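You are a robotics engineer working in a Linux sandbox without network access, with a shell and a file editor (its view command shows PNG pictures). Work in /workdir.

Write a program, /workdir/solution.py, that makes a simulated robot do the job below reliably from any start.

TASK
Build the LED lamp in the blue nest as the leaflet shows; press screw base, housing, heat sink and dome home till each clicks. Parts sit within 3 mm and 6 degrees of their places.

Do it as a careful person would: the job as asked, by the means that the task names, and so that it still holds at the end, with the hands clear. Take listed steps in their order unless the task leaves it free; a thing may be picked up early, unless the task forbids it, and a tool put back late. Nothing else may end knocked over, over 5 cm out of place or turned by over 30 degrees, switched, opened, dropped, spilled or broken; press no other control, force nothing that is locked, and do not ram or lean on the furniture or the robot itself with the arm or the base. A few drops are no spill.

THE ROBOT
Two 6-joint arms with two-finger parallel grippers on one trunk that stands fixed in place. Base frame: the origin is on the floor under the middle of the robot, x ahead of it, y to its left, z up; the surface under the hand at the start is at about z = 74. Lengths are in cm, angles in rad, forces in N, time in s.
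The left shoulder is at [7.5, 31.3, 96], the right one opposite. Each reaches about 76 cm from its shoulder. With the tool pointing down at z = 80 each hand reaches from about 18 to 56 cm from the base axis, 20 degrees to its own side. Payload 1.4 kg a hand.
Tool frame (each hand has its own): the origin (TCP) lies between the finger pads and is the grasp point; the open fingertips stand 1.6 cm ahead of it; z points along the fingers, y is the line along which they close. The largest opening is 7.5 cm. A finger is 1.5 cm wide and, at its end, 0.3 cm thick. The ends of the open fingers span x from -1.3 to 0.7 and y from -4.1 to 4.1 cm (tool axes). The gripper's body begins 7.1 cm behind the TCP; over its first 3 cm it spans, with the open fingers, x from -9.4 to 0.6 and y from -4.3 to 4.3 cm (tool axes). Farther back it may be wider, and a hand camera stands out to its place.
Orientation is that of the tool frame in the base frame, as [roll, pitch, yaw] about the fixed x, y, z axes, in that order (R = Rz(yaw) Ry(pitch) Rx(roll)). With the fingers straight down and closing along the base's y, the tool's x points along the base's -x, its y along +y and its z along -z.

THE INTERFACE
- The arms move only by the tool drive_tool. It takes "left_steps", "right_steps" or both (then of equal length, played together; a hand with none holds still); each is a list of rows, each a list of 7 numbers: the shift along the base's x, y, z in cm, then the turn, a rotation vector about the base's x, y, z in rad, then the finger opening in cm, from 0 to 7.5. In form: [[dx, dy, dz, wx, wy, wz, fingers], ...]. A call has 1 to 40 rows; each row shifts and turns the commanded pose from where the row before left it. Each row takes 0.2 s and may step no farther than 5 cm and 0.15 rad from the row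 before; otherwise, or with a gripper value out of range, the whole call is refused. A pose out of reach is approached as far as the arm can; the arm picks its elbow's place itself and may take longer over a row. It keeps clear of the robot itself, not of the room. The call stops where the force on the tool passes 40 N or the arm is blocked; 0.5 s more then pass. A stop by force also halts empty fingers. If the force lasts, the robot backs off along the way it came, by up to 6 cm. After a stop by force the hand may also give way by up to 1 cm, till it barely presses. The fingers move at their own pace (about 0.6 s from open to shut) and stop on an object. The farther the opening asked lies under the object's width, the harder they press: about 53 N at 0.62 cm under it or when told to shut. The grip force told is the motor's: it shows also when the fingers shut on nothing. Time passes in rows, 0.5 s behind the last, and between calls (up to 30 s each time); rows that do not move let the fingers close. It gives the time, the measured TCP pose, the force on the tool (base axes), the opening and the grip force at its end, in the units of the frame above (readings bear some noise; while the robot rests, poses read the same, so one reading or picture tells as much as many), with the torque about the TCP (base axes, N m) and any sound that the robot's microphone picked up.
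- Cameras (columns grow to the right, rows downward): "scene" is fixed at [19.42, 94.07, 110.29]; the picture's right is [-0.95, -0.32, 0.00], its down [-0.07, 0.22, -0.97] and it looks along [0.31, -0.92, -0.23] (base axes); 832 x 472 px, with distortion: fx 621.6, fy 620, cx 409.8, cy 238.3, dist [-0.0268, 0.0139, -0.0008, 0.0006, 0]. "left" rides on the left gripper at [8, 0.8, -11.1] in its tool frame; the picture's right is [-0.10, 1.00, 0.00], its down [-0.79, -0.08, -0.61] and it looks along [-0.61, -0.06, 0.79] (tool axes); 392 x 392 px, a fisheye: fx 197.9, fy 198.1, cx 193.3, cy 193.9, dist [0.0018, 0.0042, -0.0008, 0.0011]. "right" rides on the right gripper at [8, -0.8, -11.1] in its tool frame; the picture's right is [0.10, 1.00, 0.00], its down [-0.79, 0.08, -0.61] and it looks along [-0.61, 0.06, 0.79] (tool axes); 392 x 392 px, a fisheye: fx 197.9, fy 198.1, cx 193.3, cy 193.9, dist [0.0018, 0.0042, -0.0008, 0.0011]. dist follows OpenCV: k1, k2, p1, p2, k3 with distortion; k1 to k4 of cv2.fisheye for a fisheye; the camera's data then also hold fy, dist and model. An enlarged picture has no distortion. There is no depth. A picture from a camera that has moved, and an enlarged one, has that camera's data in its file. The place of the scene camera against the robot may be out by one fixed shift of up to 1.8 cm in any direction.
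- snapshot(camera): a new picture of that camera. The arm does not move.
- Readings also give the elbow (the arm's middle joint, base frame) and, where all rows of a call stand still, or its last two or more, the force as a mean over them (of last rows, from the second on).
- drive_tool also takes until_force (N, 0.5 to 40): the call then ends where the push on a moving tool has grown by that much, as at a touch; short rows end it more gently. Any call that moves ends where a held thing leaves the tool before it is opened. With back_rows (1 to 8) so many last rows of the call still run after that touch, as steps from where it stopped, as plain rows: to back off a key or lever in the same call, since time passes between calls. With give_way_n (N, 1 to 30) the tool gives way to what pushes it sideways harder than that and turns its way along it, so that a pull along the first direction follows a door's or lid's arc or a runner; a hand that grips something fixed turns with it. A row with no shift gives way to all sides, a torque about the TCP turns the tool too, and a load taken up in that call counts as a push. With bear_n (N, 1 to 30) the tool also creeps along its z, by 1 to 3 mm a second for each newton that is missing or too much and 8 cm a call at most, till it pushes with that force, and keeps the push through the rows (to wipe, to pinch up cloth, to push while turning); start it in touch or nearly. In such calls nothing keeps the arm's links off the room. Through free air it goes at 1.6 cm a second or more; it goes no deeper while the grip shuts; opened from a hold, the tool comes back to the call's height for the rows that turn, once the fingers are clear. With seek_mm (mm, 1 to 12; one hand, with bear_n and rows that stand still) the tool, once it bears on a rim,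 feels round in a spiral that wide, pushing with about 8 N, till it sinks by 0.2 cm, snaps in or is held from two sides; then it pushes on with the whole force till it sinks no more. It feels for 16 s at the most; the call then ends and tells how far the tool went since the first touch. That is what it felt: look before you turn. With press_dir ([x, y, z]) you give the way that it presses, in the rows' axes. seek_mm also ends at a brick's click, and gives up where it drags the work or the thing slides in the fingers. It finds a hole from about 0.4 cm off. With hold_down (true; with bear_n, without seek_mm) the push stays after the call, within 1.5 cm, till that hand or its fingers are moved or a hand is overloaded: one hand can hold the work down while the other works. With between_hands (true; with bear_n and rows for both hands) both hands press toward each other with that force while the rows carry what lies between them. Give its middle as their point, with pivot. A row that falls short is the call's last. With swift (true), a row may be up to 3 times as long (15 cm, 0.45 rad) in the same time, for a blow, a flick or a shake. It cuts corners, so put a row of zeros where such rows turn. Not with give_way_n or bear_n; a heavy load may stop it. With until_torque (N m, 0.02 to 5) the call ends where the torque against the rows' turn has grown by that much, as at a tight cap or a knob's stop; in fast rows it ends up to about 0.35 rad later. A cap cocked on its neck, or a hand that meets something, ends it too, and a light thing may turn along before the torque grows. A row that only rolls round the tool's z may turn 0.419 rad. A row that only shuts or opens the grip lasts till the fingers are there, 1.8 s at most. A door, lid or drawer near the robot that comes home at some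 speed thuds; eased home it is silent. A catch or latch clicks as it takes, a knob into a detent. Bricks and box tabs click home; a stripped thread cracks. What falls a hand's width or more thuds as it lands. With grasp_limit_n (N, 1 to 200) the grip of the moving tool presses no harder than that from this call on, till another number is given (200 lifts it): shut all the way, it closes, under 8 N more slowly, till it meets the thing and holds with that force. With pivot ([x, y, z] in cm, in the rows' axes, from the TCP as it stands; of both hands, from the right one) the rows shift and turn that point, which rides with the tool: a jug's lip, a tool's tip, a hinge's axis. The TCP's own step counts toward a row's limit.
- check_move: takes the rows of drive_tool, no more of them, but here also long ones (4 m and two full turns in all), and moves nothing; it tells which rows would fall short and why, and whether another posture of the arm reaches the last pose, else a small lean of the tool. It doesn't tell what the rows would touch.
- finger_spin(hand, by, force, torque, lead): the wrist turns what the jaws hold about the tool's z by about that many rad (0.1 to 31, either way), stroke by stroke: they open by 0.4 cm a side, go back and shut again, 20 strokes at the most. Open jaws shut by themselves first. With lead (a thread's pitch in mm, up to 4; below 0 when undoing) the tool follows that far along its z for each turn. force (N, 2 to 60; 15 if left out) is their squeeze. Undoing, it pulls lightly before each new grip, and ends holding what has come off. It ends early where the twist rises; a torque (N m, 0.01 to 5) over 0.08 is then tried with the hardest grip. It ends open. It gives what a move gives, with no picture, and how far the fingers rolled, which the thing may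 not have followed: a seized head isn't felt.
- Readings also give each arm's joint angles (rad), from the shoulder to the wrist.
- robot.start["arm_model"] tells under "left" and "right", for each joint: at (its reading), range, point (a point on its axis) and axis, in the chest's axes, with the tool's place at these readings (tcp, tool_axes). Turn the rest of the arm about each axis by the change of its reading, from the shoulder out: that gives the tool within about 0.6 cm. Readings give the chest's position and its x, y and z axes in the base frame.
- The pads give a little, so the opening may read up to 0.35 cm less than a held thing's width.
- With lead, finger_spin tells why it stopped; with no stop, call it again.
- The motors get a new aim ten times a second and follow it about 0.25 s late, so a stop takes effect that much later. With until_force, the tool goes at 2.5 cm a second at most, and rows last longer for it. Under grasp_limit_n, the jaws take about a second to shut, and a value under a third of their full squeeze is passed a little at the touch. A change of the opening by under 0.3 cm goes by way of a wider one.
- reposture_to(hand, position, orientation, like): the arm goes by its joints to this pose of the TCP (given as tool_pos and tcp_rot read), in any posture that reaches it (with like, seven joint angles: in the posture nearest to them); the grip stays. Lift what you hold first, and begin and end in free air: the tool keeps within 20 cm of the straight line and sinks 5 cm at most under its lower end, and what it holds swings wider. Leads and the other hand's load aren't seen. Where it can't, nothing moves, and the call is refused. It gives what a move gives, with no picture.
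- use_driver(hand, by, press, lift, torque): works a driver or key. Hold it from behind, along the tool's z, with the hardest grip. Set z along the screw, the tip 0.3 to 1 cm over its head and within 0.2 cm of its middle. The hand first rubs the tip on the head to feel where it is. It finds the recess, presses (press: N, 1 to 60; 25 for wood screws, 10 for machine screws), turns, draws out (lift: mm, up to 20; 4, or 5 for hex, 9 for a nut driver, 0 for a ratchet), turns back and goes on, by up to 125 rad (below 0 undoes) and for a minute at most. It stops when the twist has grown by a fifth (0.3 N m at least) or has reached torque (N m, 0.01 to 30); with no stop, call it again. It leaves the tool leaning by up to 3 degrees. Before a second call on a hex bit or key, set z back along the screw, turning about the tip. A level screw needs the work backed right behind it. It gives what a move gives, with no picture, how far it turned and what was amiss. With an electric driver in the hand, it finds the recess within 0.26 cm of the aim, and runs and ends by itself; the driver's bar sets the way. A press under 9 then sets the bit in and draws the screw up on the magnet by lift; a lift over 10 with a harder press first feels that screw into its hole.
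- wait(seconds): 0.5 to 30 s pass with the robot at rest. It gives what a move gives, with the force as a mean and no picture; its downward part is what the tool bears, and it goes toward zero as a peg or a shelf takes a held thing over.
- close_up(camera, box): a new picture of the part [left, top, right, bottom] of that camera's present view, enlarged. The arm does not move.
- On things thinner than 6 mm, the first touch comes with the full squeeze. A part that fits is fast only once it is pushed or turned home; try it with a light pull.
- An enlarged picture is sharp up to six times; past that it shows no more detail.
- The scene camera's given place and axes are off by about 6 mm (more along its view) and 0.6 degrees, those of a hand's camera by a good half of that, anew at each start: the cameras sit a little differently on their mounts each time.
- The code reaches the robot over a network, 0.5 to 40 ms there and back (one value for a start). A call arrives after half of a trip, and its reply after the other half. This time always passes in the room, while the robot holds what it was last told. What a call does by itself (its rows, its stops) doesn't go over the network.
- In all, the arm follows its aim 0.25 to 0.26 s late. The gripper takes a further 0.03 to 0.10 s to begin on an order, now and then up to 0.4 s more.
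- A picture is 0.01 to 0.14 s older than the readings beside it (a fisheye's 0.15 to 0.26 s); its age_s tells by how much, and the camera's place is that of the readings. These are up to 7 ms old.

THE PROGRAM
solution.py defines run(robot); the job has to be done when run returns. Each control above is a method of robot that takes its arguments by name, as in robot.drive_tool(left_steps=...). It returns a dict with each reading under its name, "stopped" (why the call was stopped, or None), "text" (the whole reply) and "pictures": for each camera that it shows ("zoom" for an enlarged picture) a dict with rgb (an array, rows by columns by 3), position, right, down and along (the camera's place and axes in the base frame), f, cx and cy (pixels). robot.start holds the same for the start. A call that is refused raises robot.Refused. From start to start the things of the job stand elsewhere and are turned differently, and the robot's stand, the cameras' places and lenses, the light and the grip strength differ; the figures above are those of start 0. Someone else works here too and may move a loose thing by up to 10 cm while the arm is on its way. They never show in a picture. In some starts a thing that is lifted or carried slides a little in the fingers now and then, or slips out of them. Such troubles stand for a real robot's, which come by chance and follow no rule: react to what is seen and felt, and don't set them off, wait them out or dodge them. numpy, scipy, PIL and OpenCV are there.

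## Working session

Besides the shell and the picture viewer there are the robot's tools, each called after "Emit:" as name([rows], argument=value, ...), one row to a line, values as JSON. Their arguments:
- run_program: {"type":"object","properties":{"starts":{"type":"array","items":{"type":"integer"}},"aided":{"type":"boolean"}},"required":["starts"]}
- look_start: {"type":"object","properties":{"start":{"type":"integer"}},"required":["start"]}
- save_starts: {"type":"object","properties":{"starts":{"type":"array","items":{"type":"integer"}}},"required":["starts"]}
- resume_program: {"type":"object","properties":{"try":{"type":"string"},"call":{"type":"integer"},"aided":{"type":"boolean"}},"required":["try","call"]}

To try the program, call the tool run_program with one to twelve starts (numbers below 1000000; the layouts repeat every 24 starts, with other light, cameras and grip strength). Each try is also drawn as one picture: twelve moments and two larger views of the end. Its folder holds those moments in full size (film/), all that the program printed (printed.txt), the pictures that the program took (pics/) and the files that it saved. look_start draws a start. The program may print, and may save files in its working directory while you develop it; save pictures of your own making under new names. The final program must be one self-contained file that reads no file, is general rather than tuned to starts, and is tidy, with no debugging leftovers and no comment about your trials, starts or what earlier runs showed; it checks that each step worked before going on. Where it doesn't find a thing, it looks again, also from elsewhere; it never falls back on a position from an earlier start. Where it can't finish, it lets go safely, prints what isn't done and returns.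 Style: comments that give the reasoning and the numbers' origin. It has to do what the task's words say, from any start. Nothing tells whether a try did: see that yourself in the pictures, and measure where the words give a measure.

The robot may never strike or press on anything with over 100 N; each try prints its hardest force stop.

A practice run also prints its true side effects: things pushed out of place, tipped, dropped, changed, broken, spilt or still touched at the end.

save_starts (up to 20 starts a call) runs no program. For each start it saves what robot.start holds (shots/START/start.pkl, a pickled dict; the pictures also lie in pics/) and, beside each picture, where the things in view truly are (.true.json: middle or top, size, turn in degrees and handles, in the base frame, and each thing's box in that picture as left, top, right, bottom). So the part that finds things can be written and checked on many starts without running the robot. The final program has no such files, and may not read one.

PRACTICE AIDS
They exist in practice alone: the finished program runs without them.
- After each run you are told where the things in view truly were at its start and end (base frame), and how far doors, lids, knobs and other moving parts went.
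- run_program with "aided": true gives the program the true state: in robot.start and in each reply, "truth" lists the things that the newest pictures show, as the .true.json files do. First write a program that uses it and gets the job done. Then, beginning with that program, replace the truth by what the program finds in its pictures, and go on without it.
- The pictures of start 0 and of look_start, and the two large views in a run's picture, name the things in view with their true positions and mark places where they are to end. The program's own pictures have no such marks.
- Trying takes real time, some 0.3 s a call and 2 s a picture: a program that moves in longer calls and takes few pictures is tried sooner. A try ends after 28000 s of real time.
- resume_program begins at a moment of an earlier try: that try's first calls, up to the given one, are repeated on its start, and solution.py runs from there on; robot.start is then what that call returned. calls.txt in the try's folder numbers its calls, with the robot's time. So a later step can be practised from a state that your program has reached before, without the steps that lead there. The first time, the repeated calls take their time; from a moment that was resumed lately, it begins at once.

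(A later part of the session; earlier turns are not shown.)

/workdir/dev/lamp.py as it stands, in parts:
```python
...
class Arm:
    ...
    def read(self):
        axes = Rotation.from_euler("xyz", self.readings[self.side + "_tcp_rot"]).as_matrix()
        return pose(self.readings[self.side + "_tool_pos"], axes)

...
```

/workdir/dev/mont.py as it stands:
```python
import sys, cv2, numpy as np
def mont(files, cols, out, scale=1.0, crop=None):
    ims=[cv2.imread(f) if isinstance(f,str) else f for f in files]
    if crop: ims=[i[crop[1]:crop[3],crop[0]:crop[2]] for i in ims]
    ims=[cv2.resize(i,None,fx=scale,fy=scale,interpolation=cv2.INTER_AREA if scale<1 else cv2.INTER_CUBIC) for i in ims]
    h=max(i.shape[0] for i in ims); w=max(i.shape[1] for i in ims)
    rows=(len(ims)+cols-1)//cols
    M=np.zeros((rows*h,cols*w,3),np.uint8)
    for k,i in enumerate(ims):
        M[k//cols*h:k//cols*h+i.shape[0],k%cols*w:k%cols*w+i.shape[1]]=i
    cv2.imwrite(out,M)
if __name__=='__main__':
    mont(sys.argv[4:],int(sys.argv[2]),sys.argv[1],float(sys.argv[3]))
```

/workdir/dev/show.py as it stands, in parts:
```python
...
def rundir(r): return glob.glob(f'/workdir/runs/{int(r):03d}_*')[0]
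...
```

```bash
cd /workdir/dev; cat src/4_find.py; cat build.sh ed.py debug.py show.py last.sh
```

```text
# ---------------------------------------------------------------- recognising things


def spots_on_table(view, camera, hands, test):
    """Where patches that pass the colour test lie on the table, the clearest first."""
    per_cm = 4
    x, y = (np.arange(low - 8, high + 8, 1 / per_cm) for low, high in WORK_AREA)
    points = np.stack(np.broadcast_arrays(x[:, None], y[None, :], TABLE + 2.0), axis=-1)
    pixels = view.pixels(apply(inverse(camera), points))
    rays = unit(points - camera[:3, 3]).reshape(-1, 3)
    hidden = ~view.holds(pixels)
    for hand in hands:
        hidden |= np.isfinite(hand.depth(camera[:3, 3], rays)).reshape(hidden.shape)

    def disc(cm):
        return cv2.getStructuringElement(cv2.MORPH_ELLIPSE, (cm * per_cm + 1,) * 2)

    mask = (test(view.colours(pixels)) & ~hidden).astype(np.uint8)
    # Whatever is over 11 cm wide is furniture: the leaflet, a bin, the floor.
    furniture = cv2.morphologyEx(mask, cv2.MORPH_OPEN, disc(11))
    mask[cv2.dilate(furniture | hidden.astype(np.uint8), disc(2)) > 0] = 0
    near, wide = (cv2.GaussianBlur(mask.astype(np.float32), (0, 0), cm * per_cm) for cm in (1.3, 4))
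    score = near - wide
    score[[0, -1]] = score[:, [0, -1]] = 1
    peaks = (score >= cv2.dilate(score, disc(6))) & (score > 0.05)
    for axis, (low, high) in enumerate(WORK_AREA):
        peaks &= (points[..., axis] > low) & (points[..., axis] < high)
    return points[peaks][np.argsort(-score[peaks])] - 2 * UP


def has_colours(kind, view, camera, T, hands):
    """Whether the picture shows this kind's colours at the right places."""
    for points, test, share in kind.marks:
        points = apply(T, points)
        pixels = view.pixels(apply(inverse(camera), points))
        sight = points - camera[:3, 3]
        clear = view.holds(pixels)
        for hand in hands:
            clear &= hand.depth(camera[:3, 3], unit(sight)) > np.linalg.norm(sight, axis=1)
        if clear.sum() < 4 or test(view.colours(pixels[clear])).mean() < share:
            return False
    return True


def edge_score(view, camera, thing, others):
    """How well the picture's edges run along the thing's, in place and in direction (0 to 1)."""
    _, _, pixels, normals = visible_edges(view, camera, thing, [thing, *others])
    if len(pixels) < 20:
        return 0.0
    offset, _, across = match_edges(view, pixels, normals, 1.2)
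    _, _, along = match_edges(view, pixels, normals[:, ::-1] * (1, -1), 1.2)
    return float(np.mean((np.abs(offset) < 1.2) & (across > 0.2) & (across > along)))


def recognise(kind, view, camera, guesses, others, reach):
    """Look for a thing near the guessed poses. Gives (score, pose); the score is 0 if it is not there."""
    _, T = search(view, camera, [Node(guess, kind.solids) for guess in guesses], others, reach)
    # Slide it along the line of sight, back to the height at which it stands.
    middle = apply(T, kind.height / 2 * UP)
    sight = middle - camera[:3, 3]
    T = pose(sight * np.clip((guesses[0] - T)[2, 3] / sight[2], -0.25, 0.25)) @ T
    thing = Node(T, kind.solids, 1.0, (0.02, 0.02, 0.15 if kind.keyed else 0))
    fit([(view, Node(camera))], [thing, *others], 0.25)
    if not has_colours(kind, view, camera, thing.T, others):
        return 0.0, thing.T
    return edge_score(view, camera, thing, others), thing.T


RIB_TURNS = np.radians(np.arange(0, 180, 2))


def rib_evidence(view, camera, sleeve, hands):
    """For each of RIB_TURNS, how much of the shading in the sleeve's mouth its ribs explain.

    The ribs are black on black, too faint for edges. So each turn is drawn, and the picture
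    is fitted with one brightness for each face of a rib over a smoothly shaded wall.
    """
    x, y = np.mgrid[-0.84:0.85:0.03, -0.84:0.85:0.03].reshape(2, -1)
    mouth = np.c_[x, y, np.full_like(x, SLEEVE.height)][np.hypot(x, y) < 0.84]
    points = apply(sleeve, mouth)
    pixels = view.pixels(apply(inverse(camera), points))
    sight = points - camera[:3, 3]
    eye = apply(inverse(sleeve), camera[:3, 3])
    rays = unit(mouth - eye)
    through = np.linalg.norm((eye - rays * eye[2] / rays[:, 2:])[:, :2], axis=1) < 1.0
    keep = view.holds(pixels) & ~through
    for hand in hands:
        keep &= hand.depth(camera[:3, 3], unit(sight)) > np.linalg.norm(sight, axis=1)
    if keep.sum() < 800:
        return np.zeros(len(RIB_TURNS))
    grey = view.colours(pixels[keep], cv2.GaussianBlur(view.rgb.mean(axis=2), (0, 0), 1.0))
    (x, y, _), rays = mouth[keep].T, rays[keep]
    smooth = np.linalg.qr(np.array([x ** i * y ** j for i in range(5) for j in range(5 - i)]).T)[0]
    grey = grey - smooth @ (smooth.T @ grey)
    evidence = []
    for angle in RIB_TURNS:
        R = turn(angle * UP)
        hits = [rib.hit(eye @ R, rays @ R) for rib in RIBS]
        far = np.array([hit[0] for hit in hits])
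        first = np.minimum(far.min(axis=0), 1e3)
        inside = np.linalg.norm((eye + rays * first[:, None])[:, :2], axis=1) < 0.895
        faces = np.array([inside & (depth == first) & (face == k)
                          for rib, (depth, face) in zip(RIBS, hits)
                          for k in np.flatnonzero(rib.faces[:, 2] > 0.1)], float).T
        faces -= smooth @ (smooth.T @ faces)
        # The sloping tops catch the light: they can only be brighter than the wall.
        lit = np.maximum(faces.T @ grey, 0)
        evidence.append(np.sum(lit ** 2 / (np.sum(faces ** 2, axis=0) + 3)) / (grey @ grey))
    return np.array(evidence)
#!/bin/bash
# build.sh dev|final
cd /workdir/dev
python3 - <<'PY'
import glob
parts=[open(f).read().strip('\n') for f in sorted(glob.glob('src/*.py'))]
open('lamp.py','w').write(parts[0]+'\n\n'+'\n\n\n'.join(parts[1:])+'\n')
PY
python3 -c "import lamp" || exit 1
if [ "$1" = final ]; then cp lamp.py ../solution.py; else cat > ../solution.py <<PY
import os
os.environ['OMP_NUM_THREADS']=os.environ['OPENBLAS_NUM_THREADS']='1'
import sys; sys.path.insert(0,'/workdir/dev')
import debug
def run(robot): debug.run(robot,'${1:-full}')
PY
fi
def sub(f,a,b,end=None):
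    """replace a (or the stretch from a up to end; end='' means to the file's end) by b"""
    f='/workdir/dev/'+f; s=open(f).read(); assert s.count(a)==1,(s.count(a),a); i=s.index(a)
    j=i+len(a) if end is None else len(s) if end=='' else s.index(end,i+1)
    open(f,'w').write(s[:i]+b+s[j:])
V,S,A,F,J=('src/'+n+'.py' for n in ('1_vision','2_shapes','3_arm','4_find','5_job'))
"""Practice wrapper: logs what lamp.py does to log.txt and its fits to fits.pkl."""
import lamp, pickle, time, traceback, copy, numpy as np, functools, os
from lamp import *
np.set_printoptions(precision=2,suppress=True,linewidth=200,floatmode='fixed')
class S: n=0; truth={}; t0=time.time(); job=None; depth=0; nfit=0; t=0; out=None; fits=None; npic=0
def log(*a):
    print(f'[{S.n} {S.t:.0f}s]',*a,file=S.out,flush=True)
def deg(x): return np.degrees(x)
def ps(T): return f'{T[:3,3]} lean{deg(T[:2,2])} yaw{deg(heading(T)):.1f}'
def tr(k):
    t=S.truth.get(k.name)
    return f"TRUE {t['centre'][:2]} z{t['foot_top_z'][0]} tilt{t['tilt']} yaw{t['yaw']}" if t else ''
class Proxy:
    def __init__(s,r): s.r=r; s.start=r.start; s.Refused=r.Refused; s.note(r.start)
    def note(s,rep):
        for t in rep.get('truth') or []: S.truth[t['name']]=t
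        S.t=rep.get('t',S.t)
        for p in (rep.get('pictures') or {}).values():
            S.npic+=1; p['id']=S.npic
            cv2.imwrite(f'v/{S.npic}.jpg',np.asarray(p['rgb'])[:,:,::-1],[cv2.IMWRITE_JPEG_QUALITY,95,cv2.IMWRITE_JPEG_SAMPLING_FACTOR,cv2.IMWRITE_JPEG_SAMPLING_FACTOR_444])
    def __getattr__(s,n):
        def f(**kw):
            rep=getattr(s.r,n)(**kw); S.n+=1; s.note(rep)
            if n not in('close_up','snapshot'):
                ex=[l for l in rep['text'].split('\n') if not l.startswith(('t:','left','right','chest'))]
                if ex or rep['stopped']: log('REPLY',n,rep['stopped'],ex,[k for k in rep if not k.startswith(('t','left','right','chest','pict','stopped'))])
            return rep
        return f
def wrap(obj,name,after=None,before=None):
    if not hasattr(obj,name): return
    f=getattr(obj,name)
    @functools.wraps(f)
    def g(*a,**k):
        if before: before(*a,**k)
        r=f(*a,**k)
        if after: after(r,*a,**k)
        return r
    setattr(obj,name,g)
def light(v):
    w=copy.copy(v); w.rgb=None; w.__dict__.pop('fields',None); return w
def install():
    def vinit(r,v,p): v.id=p.get('id')
    wrap(View,'__init__',vinit)
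    def afit(r,shots,things,*a,**k):
        S.nfit+=1; pickle.dump((S.nfit,S.n,[(light(v),c) for v,c in shots],things,a,dict(S.truth)),S.fits); S.fits.flush()
        S.q=' '.join(f'{t.quality:.2f}' for t in things if t.show)
    wrap(lamp,'fit',afit)
    J=Job
    wrap(Trouble,'__init__',lambda r,s,*a:(log('TROUBLE',*a),print(f'[{S.n}] TROUBLE',*a)))
    wrap(J,'calibrate_mount',lambda r,j,a:log('mount',a.side,r,a.mount[:3,3],f'f{S.nfit}',S.q))
    wrap(J,'sight_nest',lambda r,j,a,*x:log('sight_nest',a.side,r,a.drift[:3],deg(a.drift[3:]),f'f{S.nfit}',S.q))
    wrap(J,'find_nest',lambda r,j,a,*x:log('find_nest',a.side,r,a.drift[:3],deg(a.drift[3:]),ps(j.where[NEST]) if r else '',f'f{S.nfit}',S.q))
    S.rec=[]
    wrap(lamp,'recognise',lambda r,k,*a,**kw:S.rec.append(f'{k.name.split()[0][:3]}{k.name.split()[-1][:2]}:{r[0]:.2f}/{r[1][2,3]:.1f}'))
    wrap(J,'identify',lambda r,j,a,s,*x:log('identify',s[:2],f'{r[0]:.2f}',r[1].name,r[2][:3,3],tr(r[1]) if r[0]>.5 else '',f'f{S.nfit}',*S.rec),lambda *a:S.rec.clear())
    wrap(J,'find_holder',lambda r,j,a,*x:log('holder',S.rec[-1],ps(j.where[HOLDER]) if HOLDER in j.where else None,tr(HOLDER),f'f{S.nfit}'))
    wrap(J,'sight_part',lambda r,j,a,p,*x:log('sight',S.rec[-1],r is not None,ps(j.where[p]),'tool',a.tool[:3,3],tr(p),f'f{S.nfit}'))
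    def arib(r,v,c,s,h):
        b=RIB_TURNS[r.argmax()]; riv=r[np.abs(wrapped(RIB_TURNS-b,np.pi))>.25].max(); d=unit(c[:3,3]-s[:3,3]-4.4*UP)
        log(f'ribs v{v.id} yaw {deg(wrapped(b+heading(s),np.pi)):.0f} ev {r.max():.2f} rival {riv:.2f} elev {deg(np.arcsin(d[2])):.0f}',tr(SLEEVE))
        with open('ribs.pkl','ab') as f: pickle.dump((light(v),c,s,h,S.truth.get('driver sleeve')),f)
    wrap(lamp,'rib_evidence',arib)
    wrap(J,'plan',lambda r,j,p,*x:log('PLAN',p.name,r[0].side,f'yaw {deg(wrapped(heading(j.where[p]@r[1])+np.pi)):.0f} tilt {180-deg(lean(r[1])):.0f} endyaw {deg(wrapped(heading(j.seat_of(p)@spun(r[2])@r[1])+np.pi)):.0f}'))
    def ames(r,j,a,p,*x,**k):
        o=j.offset(p); B=turn(a.bearing(a.tool[:3,3])*UP); d=(j.where[p]-j.seat_of(p))[:3,3]
        log('meas',(j.seat_of(p)[:3,:3]@(o[:3,3]*(1,1,0))@B)[:2],f'h{o[2,3]:.2f}','rot',deg(turn_vector(o[:3,:3])).round(1).tolist(),'lead',(a.aim-a.read)[:3,3]@B,'F',(a.force@B).round(0).tolist(),'held',r[:3,3],f'o{a.opening:.2f}',f'L{deg(lean(j.where[BASE])):.1f}',f'f{S.nfit}',S.q,tr(p))
    wrap(J,'measure',ames)
    wrap(J,'pick',lambda r,j,p:log('PICKED',p.name,r[0].opening,r[0].readings[r[0].side+'_finger_force']))
    wrap(J,'release',None,lambda j,a,p,*x:log('RELEASE',p.name))
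    def ains(r,j,a,p,*x):
        o=j.offset(p); m=f'INSPECT {p.name} {r} off{o[:3,3]} rot{deg(turn_vector(o[:3,:3]))} {ps(inverse(j.where[NEST])@j.where[p])} {tr(p)}'
        log(m)
        with open('state.pkl','ab') as f: pickle.dump((S.n,p.name,{k.name:v for k,v in j.where.items()},[(x.mount,x.drift,x.aim,x.fingers) for x in j.arms]),f)
    wrap(J,'inspect',ains)
    wrap(J,'__init__',lambda r,j,*a:setattr(S,'job',j))
def run(robot,mode):
    os.makedirs('v',exist_ok=True); cv2.setNumThreads(1)
    S.out=open('log.txt','w'); S.fits=open('fits.pkl','wb'); install(); S.t0=time.time(); c0=time.process_time()
    P=Proxy(robot)
    try:
        if mode=='full': lamp.run(P)
        else:
            import exps; getattr(exps,mode)(Proxy(robot))
    except Exception:
        log(traceback.format_exc()); print(traceback.format_exc().strip().split('\n')[-1][:200])
        for c in ('scene','left','right'): P.snapshot(camera=c)
        P.wait(seconds=3); P.snapshot(camera='scene'); log('END',S.truth)
    print(f'real {time.time()-S.t0:.0f}s cpu {time.process_time()-c0:.0f}s done {len(S.job.done) if S.job else 0}')
"""show.py RUN fitnumbers... : overlays of logged fits"""
from tools import *
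def rundir(r): return glob.glob(f'/workdir/runs/{int(r):03d}_*')[0]
def records(r,name='fits.pkl'):
    with open(rundir(r)+'/'+name,'rb') as f:
        while True:
            try: yield pickle.load(f)
            except (EOFError,pickle.UnpicklingError): return
def fill(r,v):
    v.rgb=cv2.imread(f'{rundir(r)}/v/{v.id}.jpg')[:,:,::-1].astype(np.float32); v.fields={}; return v
def getfit(r,ns):
    out={}
    for rec in records(r):
        if rec[0] in ns:
            for v,c in rec[2]: fill(r,v)
            out[rec[0]]=rec
    return [out[n] for n in ns]
if __name__=='__main__':
    ims=[]; r=sys.argv[1]
    for a in sys.argv[2:]:
        if ':' in a: r,a=a.split(':')
        for n,call,shots,things,_,_ in getfit(r,[int(a)]):
            for v,c in shots:
                im=overlay(v,c,things,1.15); cv2.putText(im,f'{r} f{n} v{v.id}',(5,20),0,.6,(255,255,255),2); ims.append(im)
    mont(ims,min(4,len(ims)),'/tmp/m.png')
#!/bin/bash
# last.sh run start n : the n log lines before the first trouble
f=/workdir/runs/$(printf %03d $1)_start$2/log.txt
echo "== start $2"; awk '/Traceback/{exit} {print} /TROUBLE/{exit}' $f | tail -${3:-4} | sed -E 's/ [0-9]+s\]/]/; s/\[ /[/g; s/ +/ /g; s/,//g; s/\.0\b//g' | cut -c1-${4:-230}
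```

```bash
cd /workdir/dev; cat src/5_job.py
```

```text
# ---------------------------------------------------------------- the job


def grip_on(part, yaw, tilt):
    """The tool's pose in the part's frame: pads on its axis, fingertips at their height."""
    axes = tool_axes(yaw, tilt)
    lowest = min((axes @ (x, 0, 1.55))[2] for x in (-0.5, 0.65))
    return pose(np.r_[-(axes @ PAD)[:2], part.tips - lowest], axes)


def upright(T):
    return pose(T[:3, 3]) @ spun(heading(T))


class Job:
    def __init__(self, robot):
        readings = dict(robot.start)
        self.sounds = []
        self.arms = [Arm(robot, side, readings, self.sounds) for side in ("left", "right")]
        self.where = {}  # the last seen pose of each kind
        self.done = []

    def other(self, arm):
        return self.arms[arm is self.arms[0]]

    def hands(self):
        return [arm.hand() for arm in self.arms]

    def node(self, kind, shift=0.0, tilt=0.0, show=True):
        return Node(self.where[kind], kind.solids, shift, np.array([1, 1, kind.keyed]) * tilt, show)

    # ------------------------------------------------------------ getting about

    def park(self, arm):
        """Draw a hand back to its own side, out of the other's way."""
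        self.travel(arm, pose((30, 33 * arm.sign, TABLE + 22), tool_axes(-0.3 * arm.sign, 0.4)))

    def travel(self, arm, goal, hanging=1.8):
        """Go up, across and down, with all that hangs under the TCP clear of parts and lamp."""
        start = arm.tool
        if np.linalg.norm(difference(goal, start) * (1, 1, 1, 10, 10, 10)) < 1.5:
            return
        way = np.linspace(start[:2, 3], goal[:2, 3], 20)
        top = TABLE + ON_HOLDER[BOARD][2, 3] + BOARD.height
        if self.done and np.linalg.norm(way - self.where[NEST][:2, 3], axis=1).min() < 18:
            top = max(top, *(self.where[part][2, 3] + part.height for part in self.done))
        level = top + hanging + 2.0
        if start[2, 3] < level - 0.7:
            arm.go(raised(start, level - start[2, 3]), 1.5)
        if goal[2, 3] < level - 0.7:
            arm.go(raised(goal, level - goal[2, 3]))
        arm.go(goal)

    def room(self, points, but):
        """The least distance of these points from everything on the table except one part."""
        posts = [(self.where[kind][:3, 3], kind.radius, kind.height)
                 for kind in PARTS if kind in self.where and kind is not but]
        posts += [(self.where[NEST][:3, 3], 2.4, NEST.height)]
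        posts += [(apply(self.where[NEST], (x, y, 0)), 2.4, 1.0) for x in (-3.5, 0, 3.5) for y in (-2, 2)]
        if HOLDER in self.where:
            posts += [(apply(self.where[HOLDER], (5.4, 0, 0)), 2.0, 2.0)]
        gaps = [np.maximum(np.linalg.norm(points[:, :2] - foot[:2], axis=1) - radius,
                           points[:, 2] - foot[2] - height).min() for foot, radius, height in posts]
        # The robot's own stand ends at x = 15.3, 12 cm over the table.
        return min(*gaps, np.maximum(points[:, 0] - 16.0, points[:, 2] - TABLE - 13).min())

    # ------------------------------------------------------------ finding things

    def calibrate_mount(self, arm):
        """Find where the camera sits on its hand, from the outline of the open fingers."""
        outline = np.array(FINGER_OUTLINE) + (0, arm.opening / 2, 0)
        sides = [outline, outline * (1, -1, 1)]
        fingers = Node(np.eye(4), [Wire(side) for side in sides])
        view = arm.close_up(apply(arm.tool, np.vstack(sides) * (1, 1.15, 1)))
        _, T = search(view, arm.mount, [fingers], reach=1.0, grain=0.06)
        camera = Node(inverse(T) @ arm.mount, shift=0.4, tilt=0.003)
        fit([(view, camera)], [fingers], 0.15)
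        if camera.quality > 0.6 and np.linalg.norm((camera.T - arm.mount)[:3, 3]) < 1.3:
            arm.mount = camera.T
            return True
        return False

    def sight_nest(self, arm, reach=2.0):
        """Correct an arm's drift by the nest, which is screwed down. Tells whether it was seen."""
        view = arm.close_up(apply(self.where[NEST], np.vstack([ring(7.2, 0), ring(3.5, 4.5)])))
        nest = self.node(NEST)
        others = self.hands() + [self.node(kind, show=False) for kind in PARTS if kind in self.where]
        guesses = [Node(nest.T @ spun(a), NEST.solids) for a in (0, -0.05, 0.05)]
        _, T = search(view, arm.camera, guesses, others, reach)
        camera = Node(nest.T @ inverse(T) @ arm.camera, shift=1.5, tilt=0.06)
        fit([(view, camera)], [nest, *others], 0.35)
        if camera.quality > 0.55:
            arm.camera_is_at(camera.T)
        return camera.quality > 0.55

    def find_nest(self, arm, overview):
        """Find the nest by its blue. It stands level on the table, which shows how the camera leans."""
        spots = spots_on_table(overview, arm.camera, self.hands(), is_blue)
        for spot in sorted(spots[:4], key=lambda s: s[0]):  # the leaflet's blue lies farther off
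            view = arm.close_up(spot + NEST.bounds(2))
            guesses = [Node(pose(spot) @ spun(a), NEST.solids) for a in np.radians(range(-180, 0, 5))]
            _, T = search(view, arm.camera, guesses, self.hands(), 2.5, 0.2)
            nest = Node(T, NEST.solids, 4.0, 0.1)
            fit([(view, Node(arm.camera))], [nest, *self.hands()], 0.5)
            if nest.quality < 0.6 or not has_colours(NEST, view, arm.camera, nest.T, self.hands()):
                continue
            if NEST not in self.where:
                eye = arm.tool[:3, 3]
                level = pose(eye, turn(np.cross(nest.T[:3, 2], UP))) @ pose(-eye) @ nest.T
                self.where[NEST] = upright(raised(level, TABLE - level[2, 3]))
            same = min((self.where[NEST] @ spun(a) for a in (0, np.pi)),
                       key=lambda T: abs(wrapped(heading(T) - heading(nest.T))))
            arm.camera_is_at(same @ inverse(nest.T) @ arm.camera)
            return True
        return False

    def identify(self, arm, spot):
        """Which part stands at this spot, as (score, part, pose)."""
        view = arm.close_up(spot + np.vstack([ring(5, 0), ring(4, 5)]))
        results = []
        for part in PARTS:
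            if part is not BOARD and part not in self.done:
                foot = pose(spot) @ pose(UP * ON_HOLDER[part][2, 3] if part in ON_HOLDER else 0)
                turns = np.radians(range(0, 180, 15)) if part.keyed else [0]
                score, T = recognise(part, view, arm.camera, [foot @ spun(a) for a in turns],
                                     self.hands(), 3.0)
                # A wrong part only fits when it is put too near or too far, off the table.
                results.append((score * (abs((T - foot)[2, 3]) < 1.5), part, T))
        return max(results, key=lambda result: result[0])

    def find_holder(self, arm):
        """The diode board lies along the holder, at one end or the other."""
        diodes = upright(self.where[DIODES])
        view = arm.close_up(apply(diodes, ring(13, -1)))
        guesses = [diodes @ spun(a) @ inverse(ON_HOLDER[DIODES]) for a in np.radians(range(0, 360, 4))]
        score, T = recognise(HOLDER, view, arm.camera, guesses, self.hands(), 0.8)
        if score > 0.4:
            self.where[HOLDER] = upright(T)
            if BOARD not in self.done:
                self.where[BOARD] = upright(T) @ ON_HOLDER[BOARD]

    def survey(self, wanted):
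        """Look over the table, from one place after another, until the wanted parts are found."""
        for part in wanted:
            self.where.pop(part, None)
        scores = {}
        # (x, y to the arm's own side, height, yaw toward the middle, tilt) of the hand
        for x, y, height, yaw, tilt in ((36, 14, 26, 0.2, 0.3), (30, 16, 21, 0.3, 0.0),
                                        (44, 26, 22, 0.0, 0.35), (44, 6, 22, 0.7, 0.45)):
            for arm in self.arms:
                self.park(self.other(arm))
                self.travel(arm, pose((x, y * arm.sign, TABLE + height), tool_axes(-yaw * arm.sign, tilt)))
                overview = arm.snapshot()
                if not self.find_nest(arm, overview) and NEST not in self.where:
                    continue
                spots = spots_on_table(overview, arm.camera, self.hands(), lambda rgb: ~is_green(rgb))
                for spot in spots[:16]:
                    known = [NEST] + [part for part in scores if scores[part] > 0.75]
                    if any(np.linalg.norm(spot[:2] - self.where[k][:2, 3]) < 3.5 for k in known):
                        continue
                    score, part, T = self.identify(arm, spot)
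                    if score > scores.get(part, 0.55):
                        scores[part], self.where[part] = score, T
                        if part is DIODES:
                            self.find_holder(arm)
                if all(part in self.where for part in wanted):
                    return

    def sight_part(self, arm, part, reach):
        """See where a part stands, from close by. Gives the picture, or None if it is not there."""
        expected = self.where[part]
        view = arm.close_up(apply(expected, part.bounds(reach)))
        others = self.hands()
        if part is BOARD:
            others.append(Node(expected @ inverse(ON_HOLDER[BOARD]), HOLDER.solids, show=False))
        score, T = recognise(part, view, arm.camera, [expected], others, reach)
        if score < 0.45:
            return None
        self.where[part] = T
        return view

    def read_ribs(self, evidence):
        """Turn the sleeve's frame to its slot, if one turn clearly explains the pictures best."""
        best = RIB_TURNS[evidence.argmax()]
        rivals = evidence[np.abs(wrapped(RIB_TURNS - best, np.pi)) > 0.25]
        if evidence.max() < 1.5 * rivals.max() + 0.03:
            return False
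        self.where[SLEEVE] = self.where[SLEEVE] @ spun(wrapped(best, np.pi))
        return True

    # ------------------------------------------------------------ picking

    def seat_of(self, part):
        return self.where[part.on] @ pose(part.seat * UP)

    def plan(self, part, keyed):
        """The easiest way to take a part and bring it home: (arm, grip, its turn on the seat)."""
        here, seat = upright(self.where[part]), upright(self.seat_of(part))
        options = []
        for arm in self.arms:
            take, put = arm.bearing(here[:3, 3]), arm.bearing(seat[:3, 3])
            if part.keyed:
                yaws = np.arange(0, 2, 1 / len(part.widths)) * np.pi
            else:
                yaws = take - heading(here) + np.radians(range(-90, 91, 10))
            for yaw in yaws:
                ends = [0, np.pi] if keyed else [put - heading(seat) - yaw]
                for end in ends:
                    twists = wrapped(np.array([heading(here) + yaw - take, heading(seat) + end + yaw - put]))
                    for tilt in np.radians([10, 20, 27, 33, 39, 45]):
                        cost = (twists ** 2 @ (1, 1.5) + 12 * (tilt - 0.5) ** 2
                                + arm.stretch(here[:3, 3]) / 20)
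                        options.append((cost, arm, grip_on(part, yaw, tilt), end))
        options.sort(key=lambda option: option[0])
        hand = hand_points(max(part.widths) + 1.8)
        for room, margin in ((1.2, 0.12), (0.6, 0.06), (0.2, 0.0)):
            for _, arm, grip, end in options:
                take, put = here @ grip, seat @ spun(end) @ grip
                if self.room(apply(take, hand), part) > room and all(
                        arm.reaches(T, margin) for T in
                        (raised(put, part.entry + 3), raised(take, 7), take, put)):
                    return arm, grip, end
        raise Trouble(f"no way to reach the {part.name}")

    def approach(self, part):
        """Bring an open hand over the part and see it there. Gives the plan for it."""
        keyed, evidence = part.keyed, 0.0
        for attempt in range(8):
            if part not in self.where:
                self.survey([part])
            if part not in self.where:
                raise Trouble(f"the {part.name} is nowhere to be seen")
            arm, grip, end = self.plan(part, keyed)
            self.park(self.other(arm))
            before = upright(self.where[part])
            hover = part.height - part.tips + (5.0 if part is SLEEVE and not keyed else 2.5)
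            if arm.opening < 7:
                arm.set_fingers(7.5)
            self.travel(arm, raised(before @ grip, hover))
            view = self.sight_part(arm, part, 3.0)
            if view is None:
                del self.where[part]
                keyed, evidence = part.keyed, 0.0
            elif part is SLEEVE and not keyed:
                view = self.sight_part(arm, part, 0.5) or view
                evidence = evidence + rib_evidence(view, arm.camera, self.where[part], self.hands())
                keyed = self.read_ribs(evidence)
            else:
                return arm, grip, end
        raise Trouble(f"the {part.name} could not be made out")

    def pick(self, part):
        arm, grip, end = self.approach(part)
        width = part.width(grip)
        arm.set_fingers(width + (1.2 if part is DIODES else 1.8))
        steering = Steering(arm)
        height = part.height - part.tips + 0.7
        for attempt in range(16):
            steering.toward(raised(upright(self.where[part]) @ grip, height), 0.8)
            before = self.where[part]
            if self.sight_part(arm, part, 0.8) is None:
                raise Trouble(f"lost sight of the {part.name}")
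            # The part stands still, so what seems its shift is the arm's error.
            arm.drift[:3] -= (self.where[part] - before)[:3, 3]
            self.where[part] = pose(before[:3, 3], self.where[part][:3, :3])
            error = difference(arm.tool, upright(self.where[part]) @ grip)
            aside = np.linalg.norm(error[:2])
            if aside < 0.1 + 0.01 * attempt and abs(error[2]) < 0.1 + 0.005 * attempt:
                break
            if aside < 0.35:
                height = 0.0 if error[2] < 0.7 else 0.35
        else:
            raise Trouble(f"the fingers do not come to the {part.name}")
        arm.set_fingers(max(width - 0.7, 0), rows=6, grasp_limit_n=part.squeeze)
        arm.set_fingers(0, rows=1)
        held = inverse(arm.tool) @ self.where[part]
        self.check_grip(arm, part, held)
        arm.go(raised(arm.tool, 2.5), 0.5)
        self.check_grip(arm, part, held)
        return arm, held, end

    def check_grip(self, arm, part, held):
        # The pads give, so the opening reads up to 0.35 cm under the width.
        if not -0.45 < arm.opening - part.width(inverse(held)) < 0.25:
            raise Trouble(f"the {part.name} is not in the fingers")

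    # ------------------------------------------------------------ placing

    def post_watcher(self, watcher, tool, height):
        """Put the free hand where its camera sees the lamp square to the working hand's view."""
        facing = heading(tool) + np.pi
        for angle in np.radians([85, 70, 100, 55]):
            yaw = facing - watcher.sign * angle
            place = np.r_[self.where[NEST][:2, 3] - 14.5 * np.array([np.cos(yaw), np.sin(yaw)]), height]
            T = pose(place, tool_axes(yaw, 0.55))
            if watcher.reaches(T) and self.room(apply(T, hand_points(7.5)), None) > 1.5:
                break
        if watcher.opening < 7:
            watcher.set_fingers(7.5)
        self.travel(watcher, T)
        if not self.sight_nest(watcher, 3.0) and not self.find_nest(watcher, watcher.snapshot()):
            raise Trouble("the nest is not to be seen")

    def move_lamp(self, T):
        """Take note that the lamp's foot is at T: it has a little play in the nest."""
        change = T @ inverse(self.where[BASE])
        for kind in self.done:
            self.where[kind] = change @ self.where[kind]

    def measure(self, arm, part, held, reach=0.0):
        """See the held part and the lamp with both cameras. Gives the part's pose in the hand."""
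        watcher = self.other(arm)
        self.where[part] = arm.tool @ held
        points = np.vstack([apply(self.where[part], part.bounds(0.4 + reach)),
                            apply(self.seat_of(part), ring(2.9, min(part.entry, 3.2) - 0.8))])
        own, side = arm.close_up(points), watcher.close_up(points)
        loose = {kind: self.node(kind, 0.02, 0.008) for kind in self.done if kind is part.on and not kind.clicks}
        others = [self.node(NEST), *loose.values(), *self.hands()]
        if self.done:
            foot = self.where[BASE]
            lamp = Node(foot, [Node(inverse(foot) @ self.where[kind], kind.solids)
                               for kind in self.done if kind not in loose], 0.04, (0.015, 0.015, 0))
            lamp.guess = self.seat_of(BASE)
            others.append(lamp)
        if reach:
            _, self.where[part] = search(own, arm.camera, [self.node(part)], others, reach, 0.06)
        thing = self.node(part, 0.3, 0.05)
        camera = Node(arm.camera, shift=0.15, tilt=0.001)
        fit([(own, camera), (side, Node(watcher.camera, shift=0.03))], [thing, *others], 0.3 if reach else 0.15)
        if thing.quality < 0.45:
            raise Trouble(f"the {part.name} is not to be seen in the hand")
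        arm.camera_is_at(camera.T)
        if self.done:
            self.move_lamp(lamp.T)
        self.where[part] = thing.T
        self.where.update({kind: node.T for kind, node in loose.items() if node.quality > 0.5})
        return inverse(arm.tool) @ thing.T

    def offset(self, part):
        """The part's pose on its seat, without such turns about its axis as do not matter."""
        T = inverse(self.seat_of(part)) @ self.where[part]
        spare = heading(T) - (wrapped(heading(T), np.pi) if part.keyed or part is SLEEVE else 0)
        return T @ spun(-spare)

    def tool_for(self, arm, part, height):
        """The tool's pose that puts the held part square over its seat, at this height."""
        seat = self.seat_of(part)
        goal = seat @ pose(height * UP) @ inverse(self.offset(part)) @ inverse(seat) @ arm.tool
        if self.done and height < part.entry:
            # A hand that followed the lamp as it pushed it would tip it: lead it back instead.
            tip = difference(self.seat_of(BASE), self.where[BASE])[3:]
            tip *= max(1 - 0.01 / (np.linalg.norm(tip) + 1e-9), 0)
            goal = moved(self.where[BASE], np.r_[0, 0, 0, tip]) @ inverse(self.where[BASE]) @ goal
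        return goal

    def place(self, arm, part, held, end):
        hanging = np.linalg.norm(held[:3, 3])
        top = max(self.where[kind][2, 3] + kind.height for kind in [NEST] + self.done)
        seat = upright(self.seat_of(part)) @ spun(end)
        over = raised(seat, top + 2.0 - seat[2, 3]) @ inverse(held)
        self.travel(arm, over, hanging)
        self.check_grip(arm, part, held)
        self.where[part] = arm.tool @ held
        self.post_watcher(self.other(arm), over, max(top + 3, TABLE + 11))
        if not self.sight_nest(arm, 3.0):
            raise Trouble("the nest is not to be seen")
        held = self.measure(arm, part, held, 0.8)
        steering = Steering(arm)
        steering.toward(self.tool_for(arm, part, self.offset(part)[2, 3] - 0.5))
        self.where[part] = arm.tool @ held
        self.sight_nest(arm, 0.6)
        self.sounds.clear()
        for attempt in range(50):
            self.check_grip(arm, part, held)
            held = self.measure(arm, part, held)
            offset = self.offset(part)
            aside, height = np.linalg.norm(offset[:2, 3]), offset[2, 3]
            gap, pushed = height - part.entry, (arm.read - arm.aim)[2, 3]
            if height < 0.25 and ("snap" in self.sounds if part.clicks else height < 0.06 or pushed > 0.7):
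                return held
            if pushed > (3.5 if part.clicks and height < 0.3 else 1.3):  # caught on an edge: back off
                arm.step(np.r_[(pushed + 0.3) * UP, 0, 0, 0], 0.5)
                steering = Steering(arm)
                continue
            if gap < -0.2:
                goal = max(height - 0.6, -0.25 if part.clicks else -0.1)
            elif gap < 0.4 and aside < (0.07 if gap > 0.1 else 0.15):
                goal = height - 0.3
            else:
                goal = min(height, part.entry + max(0.25, 2 * aside, 0.35 * gap))
            steering.toward(self.tool_for(arm, part, goal), pace=0.25)
        raise Trouble(f"the {part.name} does not go in")

    def release(self, arm, part, held):
        pushed = (arm.read - arm.aim)[2, 3]
        if pushed > 0.3:
            arm.step(np.r_[(pushed - 0.2) * UP, 0, 0, 0], 0.4)
        arm.set_fingers(part.width(inverse(held)) + 1.5, rows=5)
        arm.go(raised(arm.tool, part.height - part.tips + 2.0), 0.8)

    def inspect(self, arm, part):
        arm.set_fingers(7.5)
        self.sight_nest(arm, 0.8)
        self.measure(arm, part, inverse(arm.tool) @ self.where[part], 0.4)

    def build(self):
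        for arm in self.arms:
            self.park(arm)
            self.calibrate_mount(arm)
        self.survey(PARTS)
        for part in PARTS:
            arm, held, end = self.pick(part)
            held = self.place(arm, part, held, end)
            self.release(arm, part, held)
            self.inspect(arm, part)
            if part.clicks:
                self.where[part] = self.seat_of(part)
            self.done.append(part)
            self.park(self.other(arm))
        for arm in self.arms:
            self.park(arm)


def run(robot):
    Job(robot).build()
```

```bash
cd /workdir/dev; cat tools.py | head -80; python3 - <<'E'
s=open('show.py').read()
s=s.replace("def rundir(r): return glob.glob(f'/workdir/runs/{int(r):03d}_*')[0]","""def rundir(r):
    r=str(r).split('.')
    return glob.glob(f'/workdir/runs/{int(r[0]):03d}_'+(f'start{r[1]}' if len(r)>1 else '*'))[0]""")
open('show.py','w').write(s)
E
ls ../runs/015_start0; df -h /workdir | tail -1; nproc; cut -c1-260 ../runs/015_start0/log.txt | head -60
```

```text
import json, glob, pickle, os, sys
from lamp import *
from mont import mont
np.set_printoptions(precision=2,suppress=True,linewidth=200)
def load(f):
    d=json.load(open(f[:-4]+'.json')); d['rgb']=cv2.imread(f)[:,:,::-1]
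    return View(d)
def overlay(view,cam,things,scale=2,gain=1):
    im=cv2.resize(np.clip(255*(view.rgb[:,:,::-1]/255)**(1/gain),0,255).astype(np.uint8),None,fx=scale,fy=scale,interpolation=cv2.INTER_CUBIC)
    cam=getattr(cam,'T',cam) if not isinstance(cam,np.ndarray) else cam
    for t in things:
        if not t.show: continue
        _,P,px,n=visible_edges(view,cam,t,things)
        if len(P)<3: continue
        off,w,cl=match_edges(view,px,n,1.2)
        for p,o,c in zip(px,off,cl):
            ok=abs(o)<1.2 and c>.15
            cv2.circle(im,tuple(np.round(((p+.5)*scale-.5)*16).astype(int)),int(10*scale),(0,255,255) if ok else (0,0,255),-1,cv2.LINE_AA,4)
    return im
def ground(view,px,z,cam=None):
    cam=view.read if cam is None else cam
    d=view.rays(np.array(px,float))@cam[:3,:3].T
    return cam[:3,3]+d*((z-cam[2,3])/d[...,2:])
calls.txt
film
film.png
fits.pkl
log.txt
pics
printed.txt
solution.py
state.pkl
v
/dev/vda        252G  2.8G   79G   4% /
2
[2 3s] mount left True [  7.51   1.11 -10.96] f1 0.97
[4 6s] mount right True [  7.52  -0.42 -10.69] f2 1.00
[7 9s] find_nest left True [-0.00  0.00  0.74] [-2.84 -2.48 -0.00] [51.01  4.69 74.00] lean[0.00 0.00] yaw-93.9 f3 0.94
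[8 9s] identify [36.50 -3.50] 0.94 heat sink [36.71 -3.80 74.49] TRUE [37.6, -4.6] z74.0 tilt0 yaw-111.0 f9 scrba:0.41/72.6 lamho:0.00/74.0 drisl:0.34/74.8 heasi:0.94/74.5 diobo:0.00/75.8 difdo:0.00/74.7
[9 9s] identify [ 42.75 -15.50] 1.00 diffuser dome [ 43.29 -16.22  74.07] TRUE [44.8, -16.3] z74.0 tilt0 yaw-89.0 f15 scrba:0.16/74.1 lamho:0.00/73.4 drisl:0.00/74.0 heasi:0.00/74.4 diobo:0.00/75.8 difdo:1.00/74.1
[10 9s] identify [71.75 26.75] 0.42 screw base [75.33 26.65 74.02]  f21 scrba:0.42/74.0 lamho:0.27/73.7 drisl:0.00/74.1 heasi:0.00/74.1 diobo:0.00/75.9 difdo:0.25/73.7
[11 9s] identify [54.75 31.75] 0.89 diode board [55.51 31.76 76.12] TRUE [53.9, 32.1] z75.8 tilt0 yaw-110.0 f27 scrba:0.31/74.1 lamho:0.00/73.8 drisl:0.00/73.7 heasi:0.00/73.6 diobo:0.89/76.1 difdo:0.00/74.0
[12 9s] holder parho:0.76/74.4 [53.29 26.84 74.37] lean[0.00 0.00] yaw-112.8 TRUE [52.2, 27.2] z74.0 tilt0 yaw-110.0 f28
[13 9s] identify [47.50 13.25] 0.90 lamp housing [46.46 13.57 74.30] TRUE [46.1, 13.4] z74.0 tilt0 yaw85.0 f34 scrba:0.79/74.8 lamho:0.90/74.3 drisl:0.00/74.1 heasi:0.00/74.5 diobo:0.00/75.2 difdo:0.50/74.2
[14 9s] identify [50.25 21.50] 0.47 screw base [49.92 21.67 75.20]  f40 scrba:0.47/75.2 lamho:0.00/73.8 drisl:0.00/74.3 heasi:0.00/74.3 diobo:0.00/75.2 difdo:0.00/74.0
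[15 9s] identify [32.75 15.00] 0.97 screw base [32.61 15.17 74.36] TRUE [32.2, 14.1] z74.0 tilt0 yaw134.0 f46 scrba:0.97/74.4 lamho:0.00/73.6 drisl:0.00/74.2 heasi:0.00/73.5 diobo:0.00/75.8 difdo:0.00/74.0
[16 9s] identify [58.50 -6.25] 0.32 screw base [62.35 -7.31 74.15]  f52 scrba:0.32/74.2 lamho:0.00/73.9 drisl:0.00/74.4 heasi:0.00/74.1 diobo:0.00/75.8 difdo:0.24/74.1
[20 19s] find_nest right True [-1.27 -0.02 -0.01] [-2.05  1.16 -4.89] [51.01  4.69 74.00] lean[0.00 0.00] yaw-93.9 f53 0.97
[21 19s] identify [48.75  0.75] 0.00 screw base [50.70  4.46 74.98]  f59 scrba:0.00/75.0 lamho:0.00/74.3 drisl:0.00/74.2 heasi:0.00/74.3 diobo:0.00/76.0 difdo:0.00/74.2
[22 19s] identify [58.50 -8.75] 0.17 screw base [ 63.83 -10.09  73.94]  f65 scrba:0.17/73.9 lamho:0.15/74.2 drisl:0.00/74.0 heasi:0.00/74.1 diobo:0.00/75.8 difdo:0.10/74.1
[26 26s] find_nest left True [ 0.33  0.41 -0.04] [-2.05 -3.42 -0.04] [51.01  4.69 74.00] lean[0.00 0.00] yaw-93.9 f66 0.93
[27 26s] identify [ 51.00 -32.25] 0.27 screw base [ 50.87 -32.42  73.99]  f72 scrba:0.27/74.0 lamho:0.00/73.9 drisl:0.00/73.9 heasi:0.00/74.0 diobo:0.00/75.8 difdo:0.00/74.0
[28 26s] identify [ 40.00 -15.00] 0.40 screw base [ 41.56 -16.02  74.14]  f78 scrba:0.40/74.1 lamho:0.00/74.1 drisl:0.00/74.0 heasi:0.00/74.0 diobo:0.00/75.8 difdo:0.00/74.0
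[32 33s] find_nest right False [-1.27 -0.02 -0.01] [-2.05  1.16 -4.89]  f79 0.95
[33 33s] identify [50.25 -0.50] 0.21 lamp housing [47.53 -0.22 73.76]  f85 scrba:0.00/74.1 lamho:0.21/73.8 drisl:0.00/74.1 heasi:0.00/74.0 diobo:0.00/75.7 difdo:0.00/74.0
[37 39s] find_nest left True [1.17 0.17 0.55] [-2.16 -3.45 -0.26] [51.01  4.69 74.00] lean[0.00 0.00] yaw-93.9 f86 0.90
[38 39s] identify [50.25 22.00] 0.42 screw base [50.38 22.21 75.02]  f92 scrba:0.42/75.0 lamho:0.00/75.4 drisl:0.00/74.2 heasi:0.00/74.1 diobo:0.00/75.4 difdo:0.00/73.5
[39 39s] identify [64.25  9.75] 0.40 screw base [67.39  8.14 74.02]  f98 scrba:0.40/74.0 lamho:0.23/73.9 drisl:0.00/74.1 heasi:0.00/73.9 diobo:0.00/75.8 difdo:0.17/73.9
[40 39s] identify [ 44.25 -12.00] 0.34 screw base [ 42.78 -11.07  74.21]  f104 scrba:0.34/74.2 lamho:0.00/74.0 drisl:0.00/74.1 heasi:0.00/73.9 diobo:0.00/75.8 difdo:0.00/74.1
[44 46s] find_nest right True [-2.28 -0.31 -0.07] [-0.92  2.07 -5.17] [51.01  4.69 74.00] lean[0.00 0.00] yaw-93.9 f105 0.97
[45 46s] identify [60.75 -9.25] 0.25 screw base [ 63.41 -10.95  73.89]  f111 scrba:0.25/73.9 lamho:0.17/73.9 drisl:0.00/74.1 heasi:0.00/73.9 diobo:0.00/76.0 difdo:0.23/73.9
[46 46s] identify [49.00  0.00] 0.00 screw base [50.79  1.95 74.11]  f117 scrba:0.00/74.1 lamho:0.00/74.0 drisl:0.00/74.0 heasi:0.00/74.0 diobo:0.00/76.0 difdo:0.00/73.9
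[50 54s] find_nest left True [-0.56 -0.32  0.61] [-2.95 -1.68 -0.28] [51.01  4.69 74.00] lean[0.00 0.00] yaw-93.9 f118 0.95
[51 54s] identify [51.25 20.50] 0.46 screw base [50.67 21.29 74.59]  f124 scrba:0.46/74.6 lamho:0.00/73.1 drisl:0.00/74.1 heasi:0.00/74.0 diobo:0.00/75.2 difdo:0.00/73.8
[52 54s] identify [61.50 -4.25] 0.30 screw base [62.26 -7.33 74.15]  f130 scrba:0.30/74.2 lamho:0.20/74.0 drisl:0.00/73.9 heasi:0.00/73.8 diobo:0.00/75.9 difdo:0.00/74.2
[56 63s] find_nest right True [-0.58 -0.75 -0.43] [-2.01  1.64 -5.08] [51.01  4.69 74.00] lean[0.00 0.00] yaw-93.9 f131 0.97
[57 63s] identify [49.25  0.75] 0.10 screw base [47.16 -0.45 73.84]  f137 scrba:0.10/73.8 lamho:0.00/74.3 drisl:0.00/74.1 heasi:0.00/73.9 diobo:0.00/76.0 difdo:0.00/74.1
[58 63s] identify [59.00 -8.75] 0.16 lamp housing [60.74 -7.87 73.90]  f143 scrba:0.16/74.0 lamho:0.16/73.9 drisl:0.00/74.1 heasi:0.00/74.1 diobo:0.00/75.6 difdo:0.00/74.1
[58 63s] PLAN screw base left yaw -29 tilt 27 endyaw -29
[62 74s] sight scrba:0.00/74.6 False [32.61 15.17 74.36] lean[-0.15  0.06] yaw0.0 tool [32.18 15.37 81.28] TRUE [32.2, 7.2] z74.0 tilt0 yaw127.0 f144
[66 78s] find_nest left True [-0.03 -0.17  0.65] [-2.83 -2.72 -0.32] [51.01  4.69 74.00] lean[0.00 0.00] yaw-93.9 f145 0.94
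[67 78s] identify [36.50 -3.50] 0.93 heat sink [36.72 -3.80 74.49] TRUE [37.6, -4.6] z74.0 tilt0 yaw-111.0 f151 scrba:0.42/72.6 lamho:0.00/73.9 drisl:0.34/74.8 heasi:0.93/74.5 diobo:0.00/75.3 difdo:0.00/74.8
[68 78s] identify [ 42.75 -15.50] 1.00 diffuser dome [ 43.27 -16.18  74.14] TRUE [44.8, -16.3] z74.0 tilt0 yaw-89.0 f157 scrba:0.15/74.1 lamho:0.00/73.5 drisl:0.00/73.7 heasi:0.00/74.5 diobo:0.00/75.9 difdo:1.00/74.1
[69 78s] identify [54.75 31.75] 0.87 diode board [55.58 31.74 76.01] TRUE [53.9, 32.1] z75.8 tilt0 yaw-110.0 f163 scrba:0.29/74.1 lamho:0.00/73.8 drisl:0.00/74.1 heasi:0.00/73.8 diobo:0.87/76.0 difdo:0.00/74.1
[70 78s] holder parho:0.77/74.3 [53.30 26.82 74.35] lean[0.00 0.00] yaw-112.8 TRUE [52.2, 27.2] z74.0 tilt0 yaw-110.0 f164
[71 78s] identify [47.50 13.25] 0.90 lamp housing [46.49 13.54 74.24] TRUE [46.1, 13.4] z74.0 tilt0 yaw85.0 f170 scrba:0.84/74.8 lamho:0.90/74.2 drisl:0.00/74.0 heasi:0.00/74.6 diobo:0.00/75.9 difdo:0.52/74.1
[72 78s] identify [50.25 21.50] 0.54 screw base [49.94 21.64 75.26] TRUE [32.2, 7.2] z74.0 tilt0 yaw127.0 f176 scrba:0.54/75.3 lamho:0.00/73.7 drisl:0.00/74.0 heasi:0.00/74.3 diobo:0.00/75.0 difdo:0.00/74.1
[73 78s] identify [32.25  8.00] 0.91 screw base [32.10  8.24 74.29] TRUE [32.2, 7.2] z74.0 tilt0 yaw127.0 f182 scrba:0.91/74.3 lamho:0.00/73.6 drisl:0.00/73.9 heasi:0.00/74.4 diobo:0.00/75.9 difdo:0.00/74.0
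[73 78s] PLAN screw base left yaw -40 tilt 27 endyaw -29
[76 86s] sight scrba:0.97/74.2 True [32.72  7.67 74.24] lean[-0.53 -0.08] yaw-0.0 tool [31.76  8.58 81.34] TRUE [32.2, 7.2] z74.0 tilt0 yaw127.0 f183
[79 89s] sight scrba:0.99/74.2 True [32.76  7.63 74.20] lean[-1.12 -0.30] yaw-0.0 tool [32.01  8.04 79.05] TRUE [32.2, 7.2] z74.0 tilt0 yaw127.0 f184
[81 90s] sight scrba:0.98/74.2 True [32.83  7.81 74.24] lean[-1.19 -0.35] yaw-0.0 tool [32.48  7.81 79.27] TRUE [32.2, 7.2] z74.0 tilt0 yaw127.0 f185
[83 91s] sight scrba:0.97/74.2 True [32.69  7.67 74.21] lean[-1.21 -0.28] yaw-0.0 tool [32.65  7.94 78.15] TRUE [32.2, 7.2] z74.0 tilt0 yaw127.0 f186
[85 92s] sight scrba:0.97/74.2 True [32.62  7.50 74.23] lean[-1.20 -0.32] yaw-0.0 tool [32.33  7.86 77.67] TRUE [32.2, 7.2] z74.0 tilt0 yaw127.0 f187
[88 97s] PICKED screw base 2.46 36.0
[93 108s] sight_nest right True [-0.73 -0.72 -0.45] [-1.94  1.79 -5.07] f188 0.97
[94 108s] sight_nest left True [-0.65 -0.82  0.43] [-3.22 -2.28 -0.52] f189 0.89
[96 108s] meas [-0.06 -1.09] h3.56 rot [-0.3, -0.9, 0.0] lead [-0.04  0.13 -0.47] F [1.0, -0.0, 0.0] held [0.95 0.03 3.19] o2.46 L1.0 f190 0.95 0.93 TRUE [50.4, 4.1] z79.6 tilt1 yaw138.0
[98 110s] sight_nest left True [-0.60 -0.85  0.46] [-3.17 -2.15 -0.64] f191 0.91
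[100 110s] meas [-0.11  0.04] h2.80 rot [-0.7, -0.3, 0.0] lead [ 0.16  0.19 -0.18] F [-3.0, -1.0, -0.0] held [0.95 0.03 3.20] o2.46 L0.8 f192 0.96 0.93 TRUE [50.9, 5.1] z78.8 tilt1 yaw138.0
[103 112s] meas [0.13 0.05] h1.67 rot [-0.2, -0.5, 0.0] lead [-0.06 -0.06 -0.46] F [-0.0, 1.0, 1.0] held [0.97 0.02 3.18] o2.46 L0.6 f193 0.89 0.92 TRUE [51.1, 5.0] z77.7 tilt0 yaw138.0
[106 114s] meas [-0.16  0.04] h0.91 rot [-0.5, -0.2, 0.0] lead [ 0.07 -0.11 -0.26] F [-1.0, 0.0, 1.0] held [0.97 0.02 3.18] o2.46 L0.6 f194 0.97 0.93 TRUE [50.9, 5.1] z76.9 tilt1 yaw138.0
[109 115s] meas [-0.10  0.03] h0.74 rot [-0.5, -0.3, 0.0] lead [ 0.02 -0.16 -0.39] F [-1.0, -0.0, 0.0] held [0.97 0.03 3.16] o2.46 L0.6 f195 0.96 0.91 TRUE [50.9, 5.1] z76.7 tilt1 yaw138.0
[112 117s] meas [ 0.00 -0.05] h0.12 rot [-0.2, -0.4, 0.0] lead [-0.05 -0.14 -0.48] F [-2.0, 1.0, 1.0] held [0.98 0.03 3.15] o2.46 L0.5 f196 0.98 0.89 TRUE [51.0, 5.0] z76.1 tilt1 yaw137.0
[113 118s] REPLY drive_tool None ['heard: snap'] ['heard']
```

```bash
cd /workdir/dev; ls ../runs/015_start0/pics | head -30; python3 - <<'E'
from show import *
ims=[]
for f in sorted(glob.glob('/workdir/runs/015_start0/v/*.jpg'),key=lambda s:int(s.split('/')[-1][:-4]))[:60]:
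    im=cv2.imread(f)
    if im.shape[:2]==(392,392) and im[0,0].sum()<40 and im[-1,-1].sum()<40: ims.append(im); print(f)
mont(ims[:8],4,'/tmp/m.png')
E
```

```text
000_left.json
000_left.png
000_right.json
000_right.png
000_scene.json
000_scene.png
002_zoom.json
002_zoom.png
005_zoom.json
005_zoom.png
007_left.json
007_left.png
008_zoom.json
008_zoom.png
009_zoom.json
009_zoom.png
010_zoom.json
010_zoom.png
011_zoom.json
011_zoom.png
012_zoom.json
012_zoom.png
014_zoom.json
014_zoom.png
015_zoom.json
015_zoom.png
016_zoom.json
016_zoom.png
017_zoom.json
017_zoom.png
/workdir/runs/015_start0/v/2.jpg
/workdir/runs/015_start0/v/3.jpg
/workdir/runs/015_start0/v/6.jpg
/workdir/runs/015_start0/v/17.jpg
/workdir/runs/015_start0/v/21.jpg
/workdir/runs/015_start0/v/25.jpg
/workdir/runs/015_start0/v/28.jpg
/workdir/runs/015_start0/v/33.jpg
/workdir/runs/015_start0/v/37.jpg
/workdir/runs/015_start0/v/41.jpg
/workdir/runs/015_start0/v/46.jpg
```

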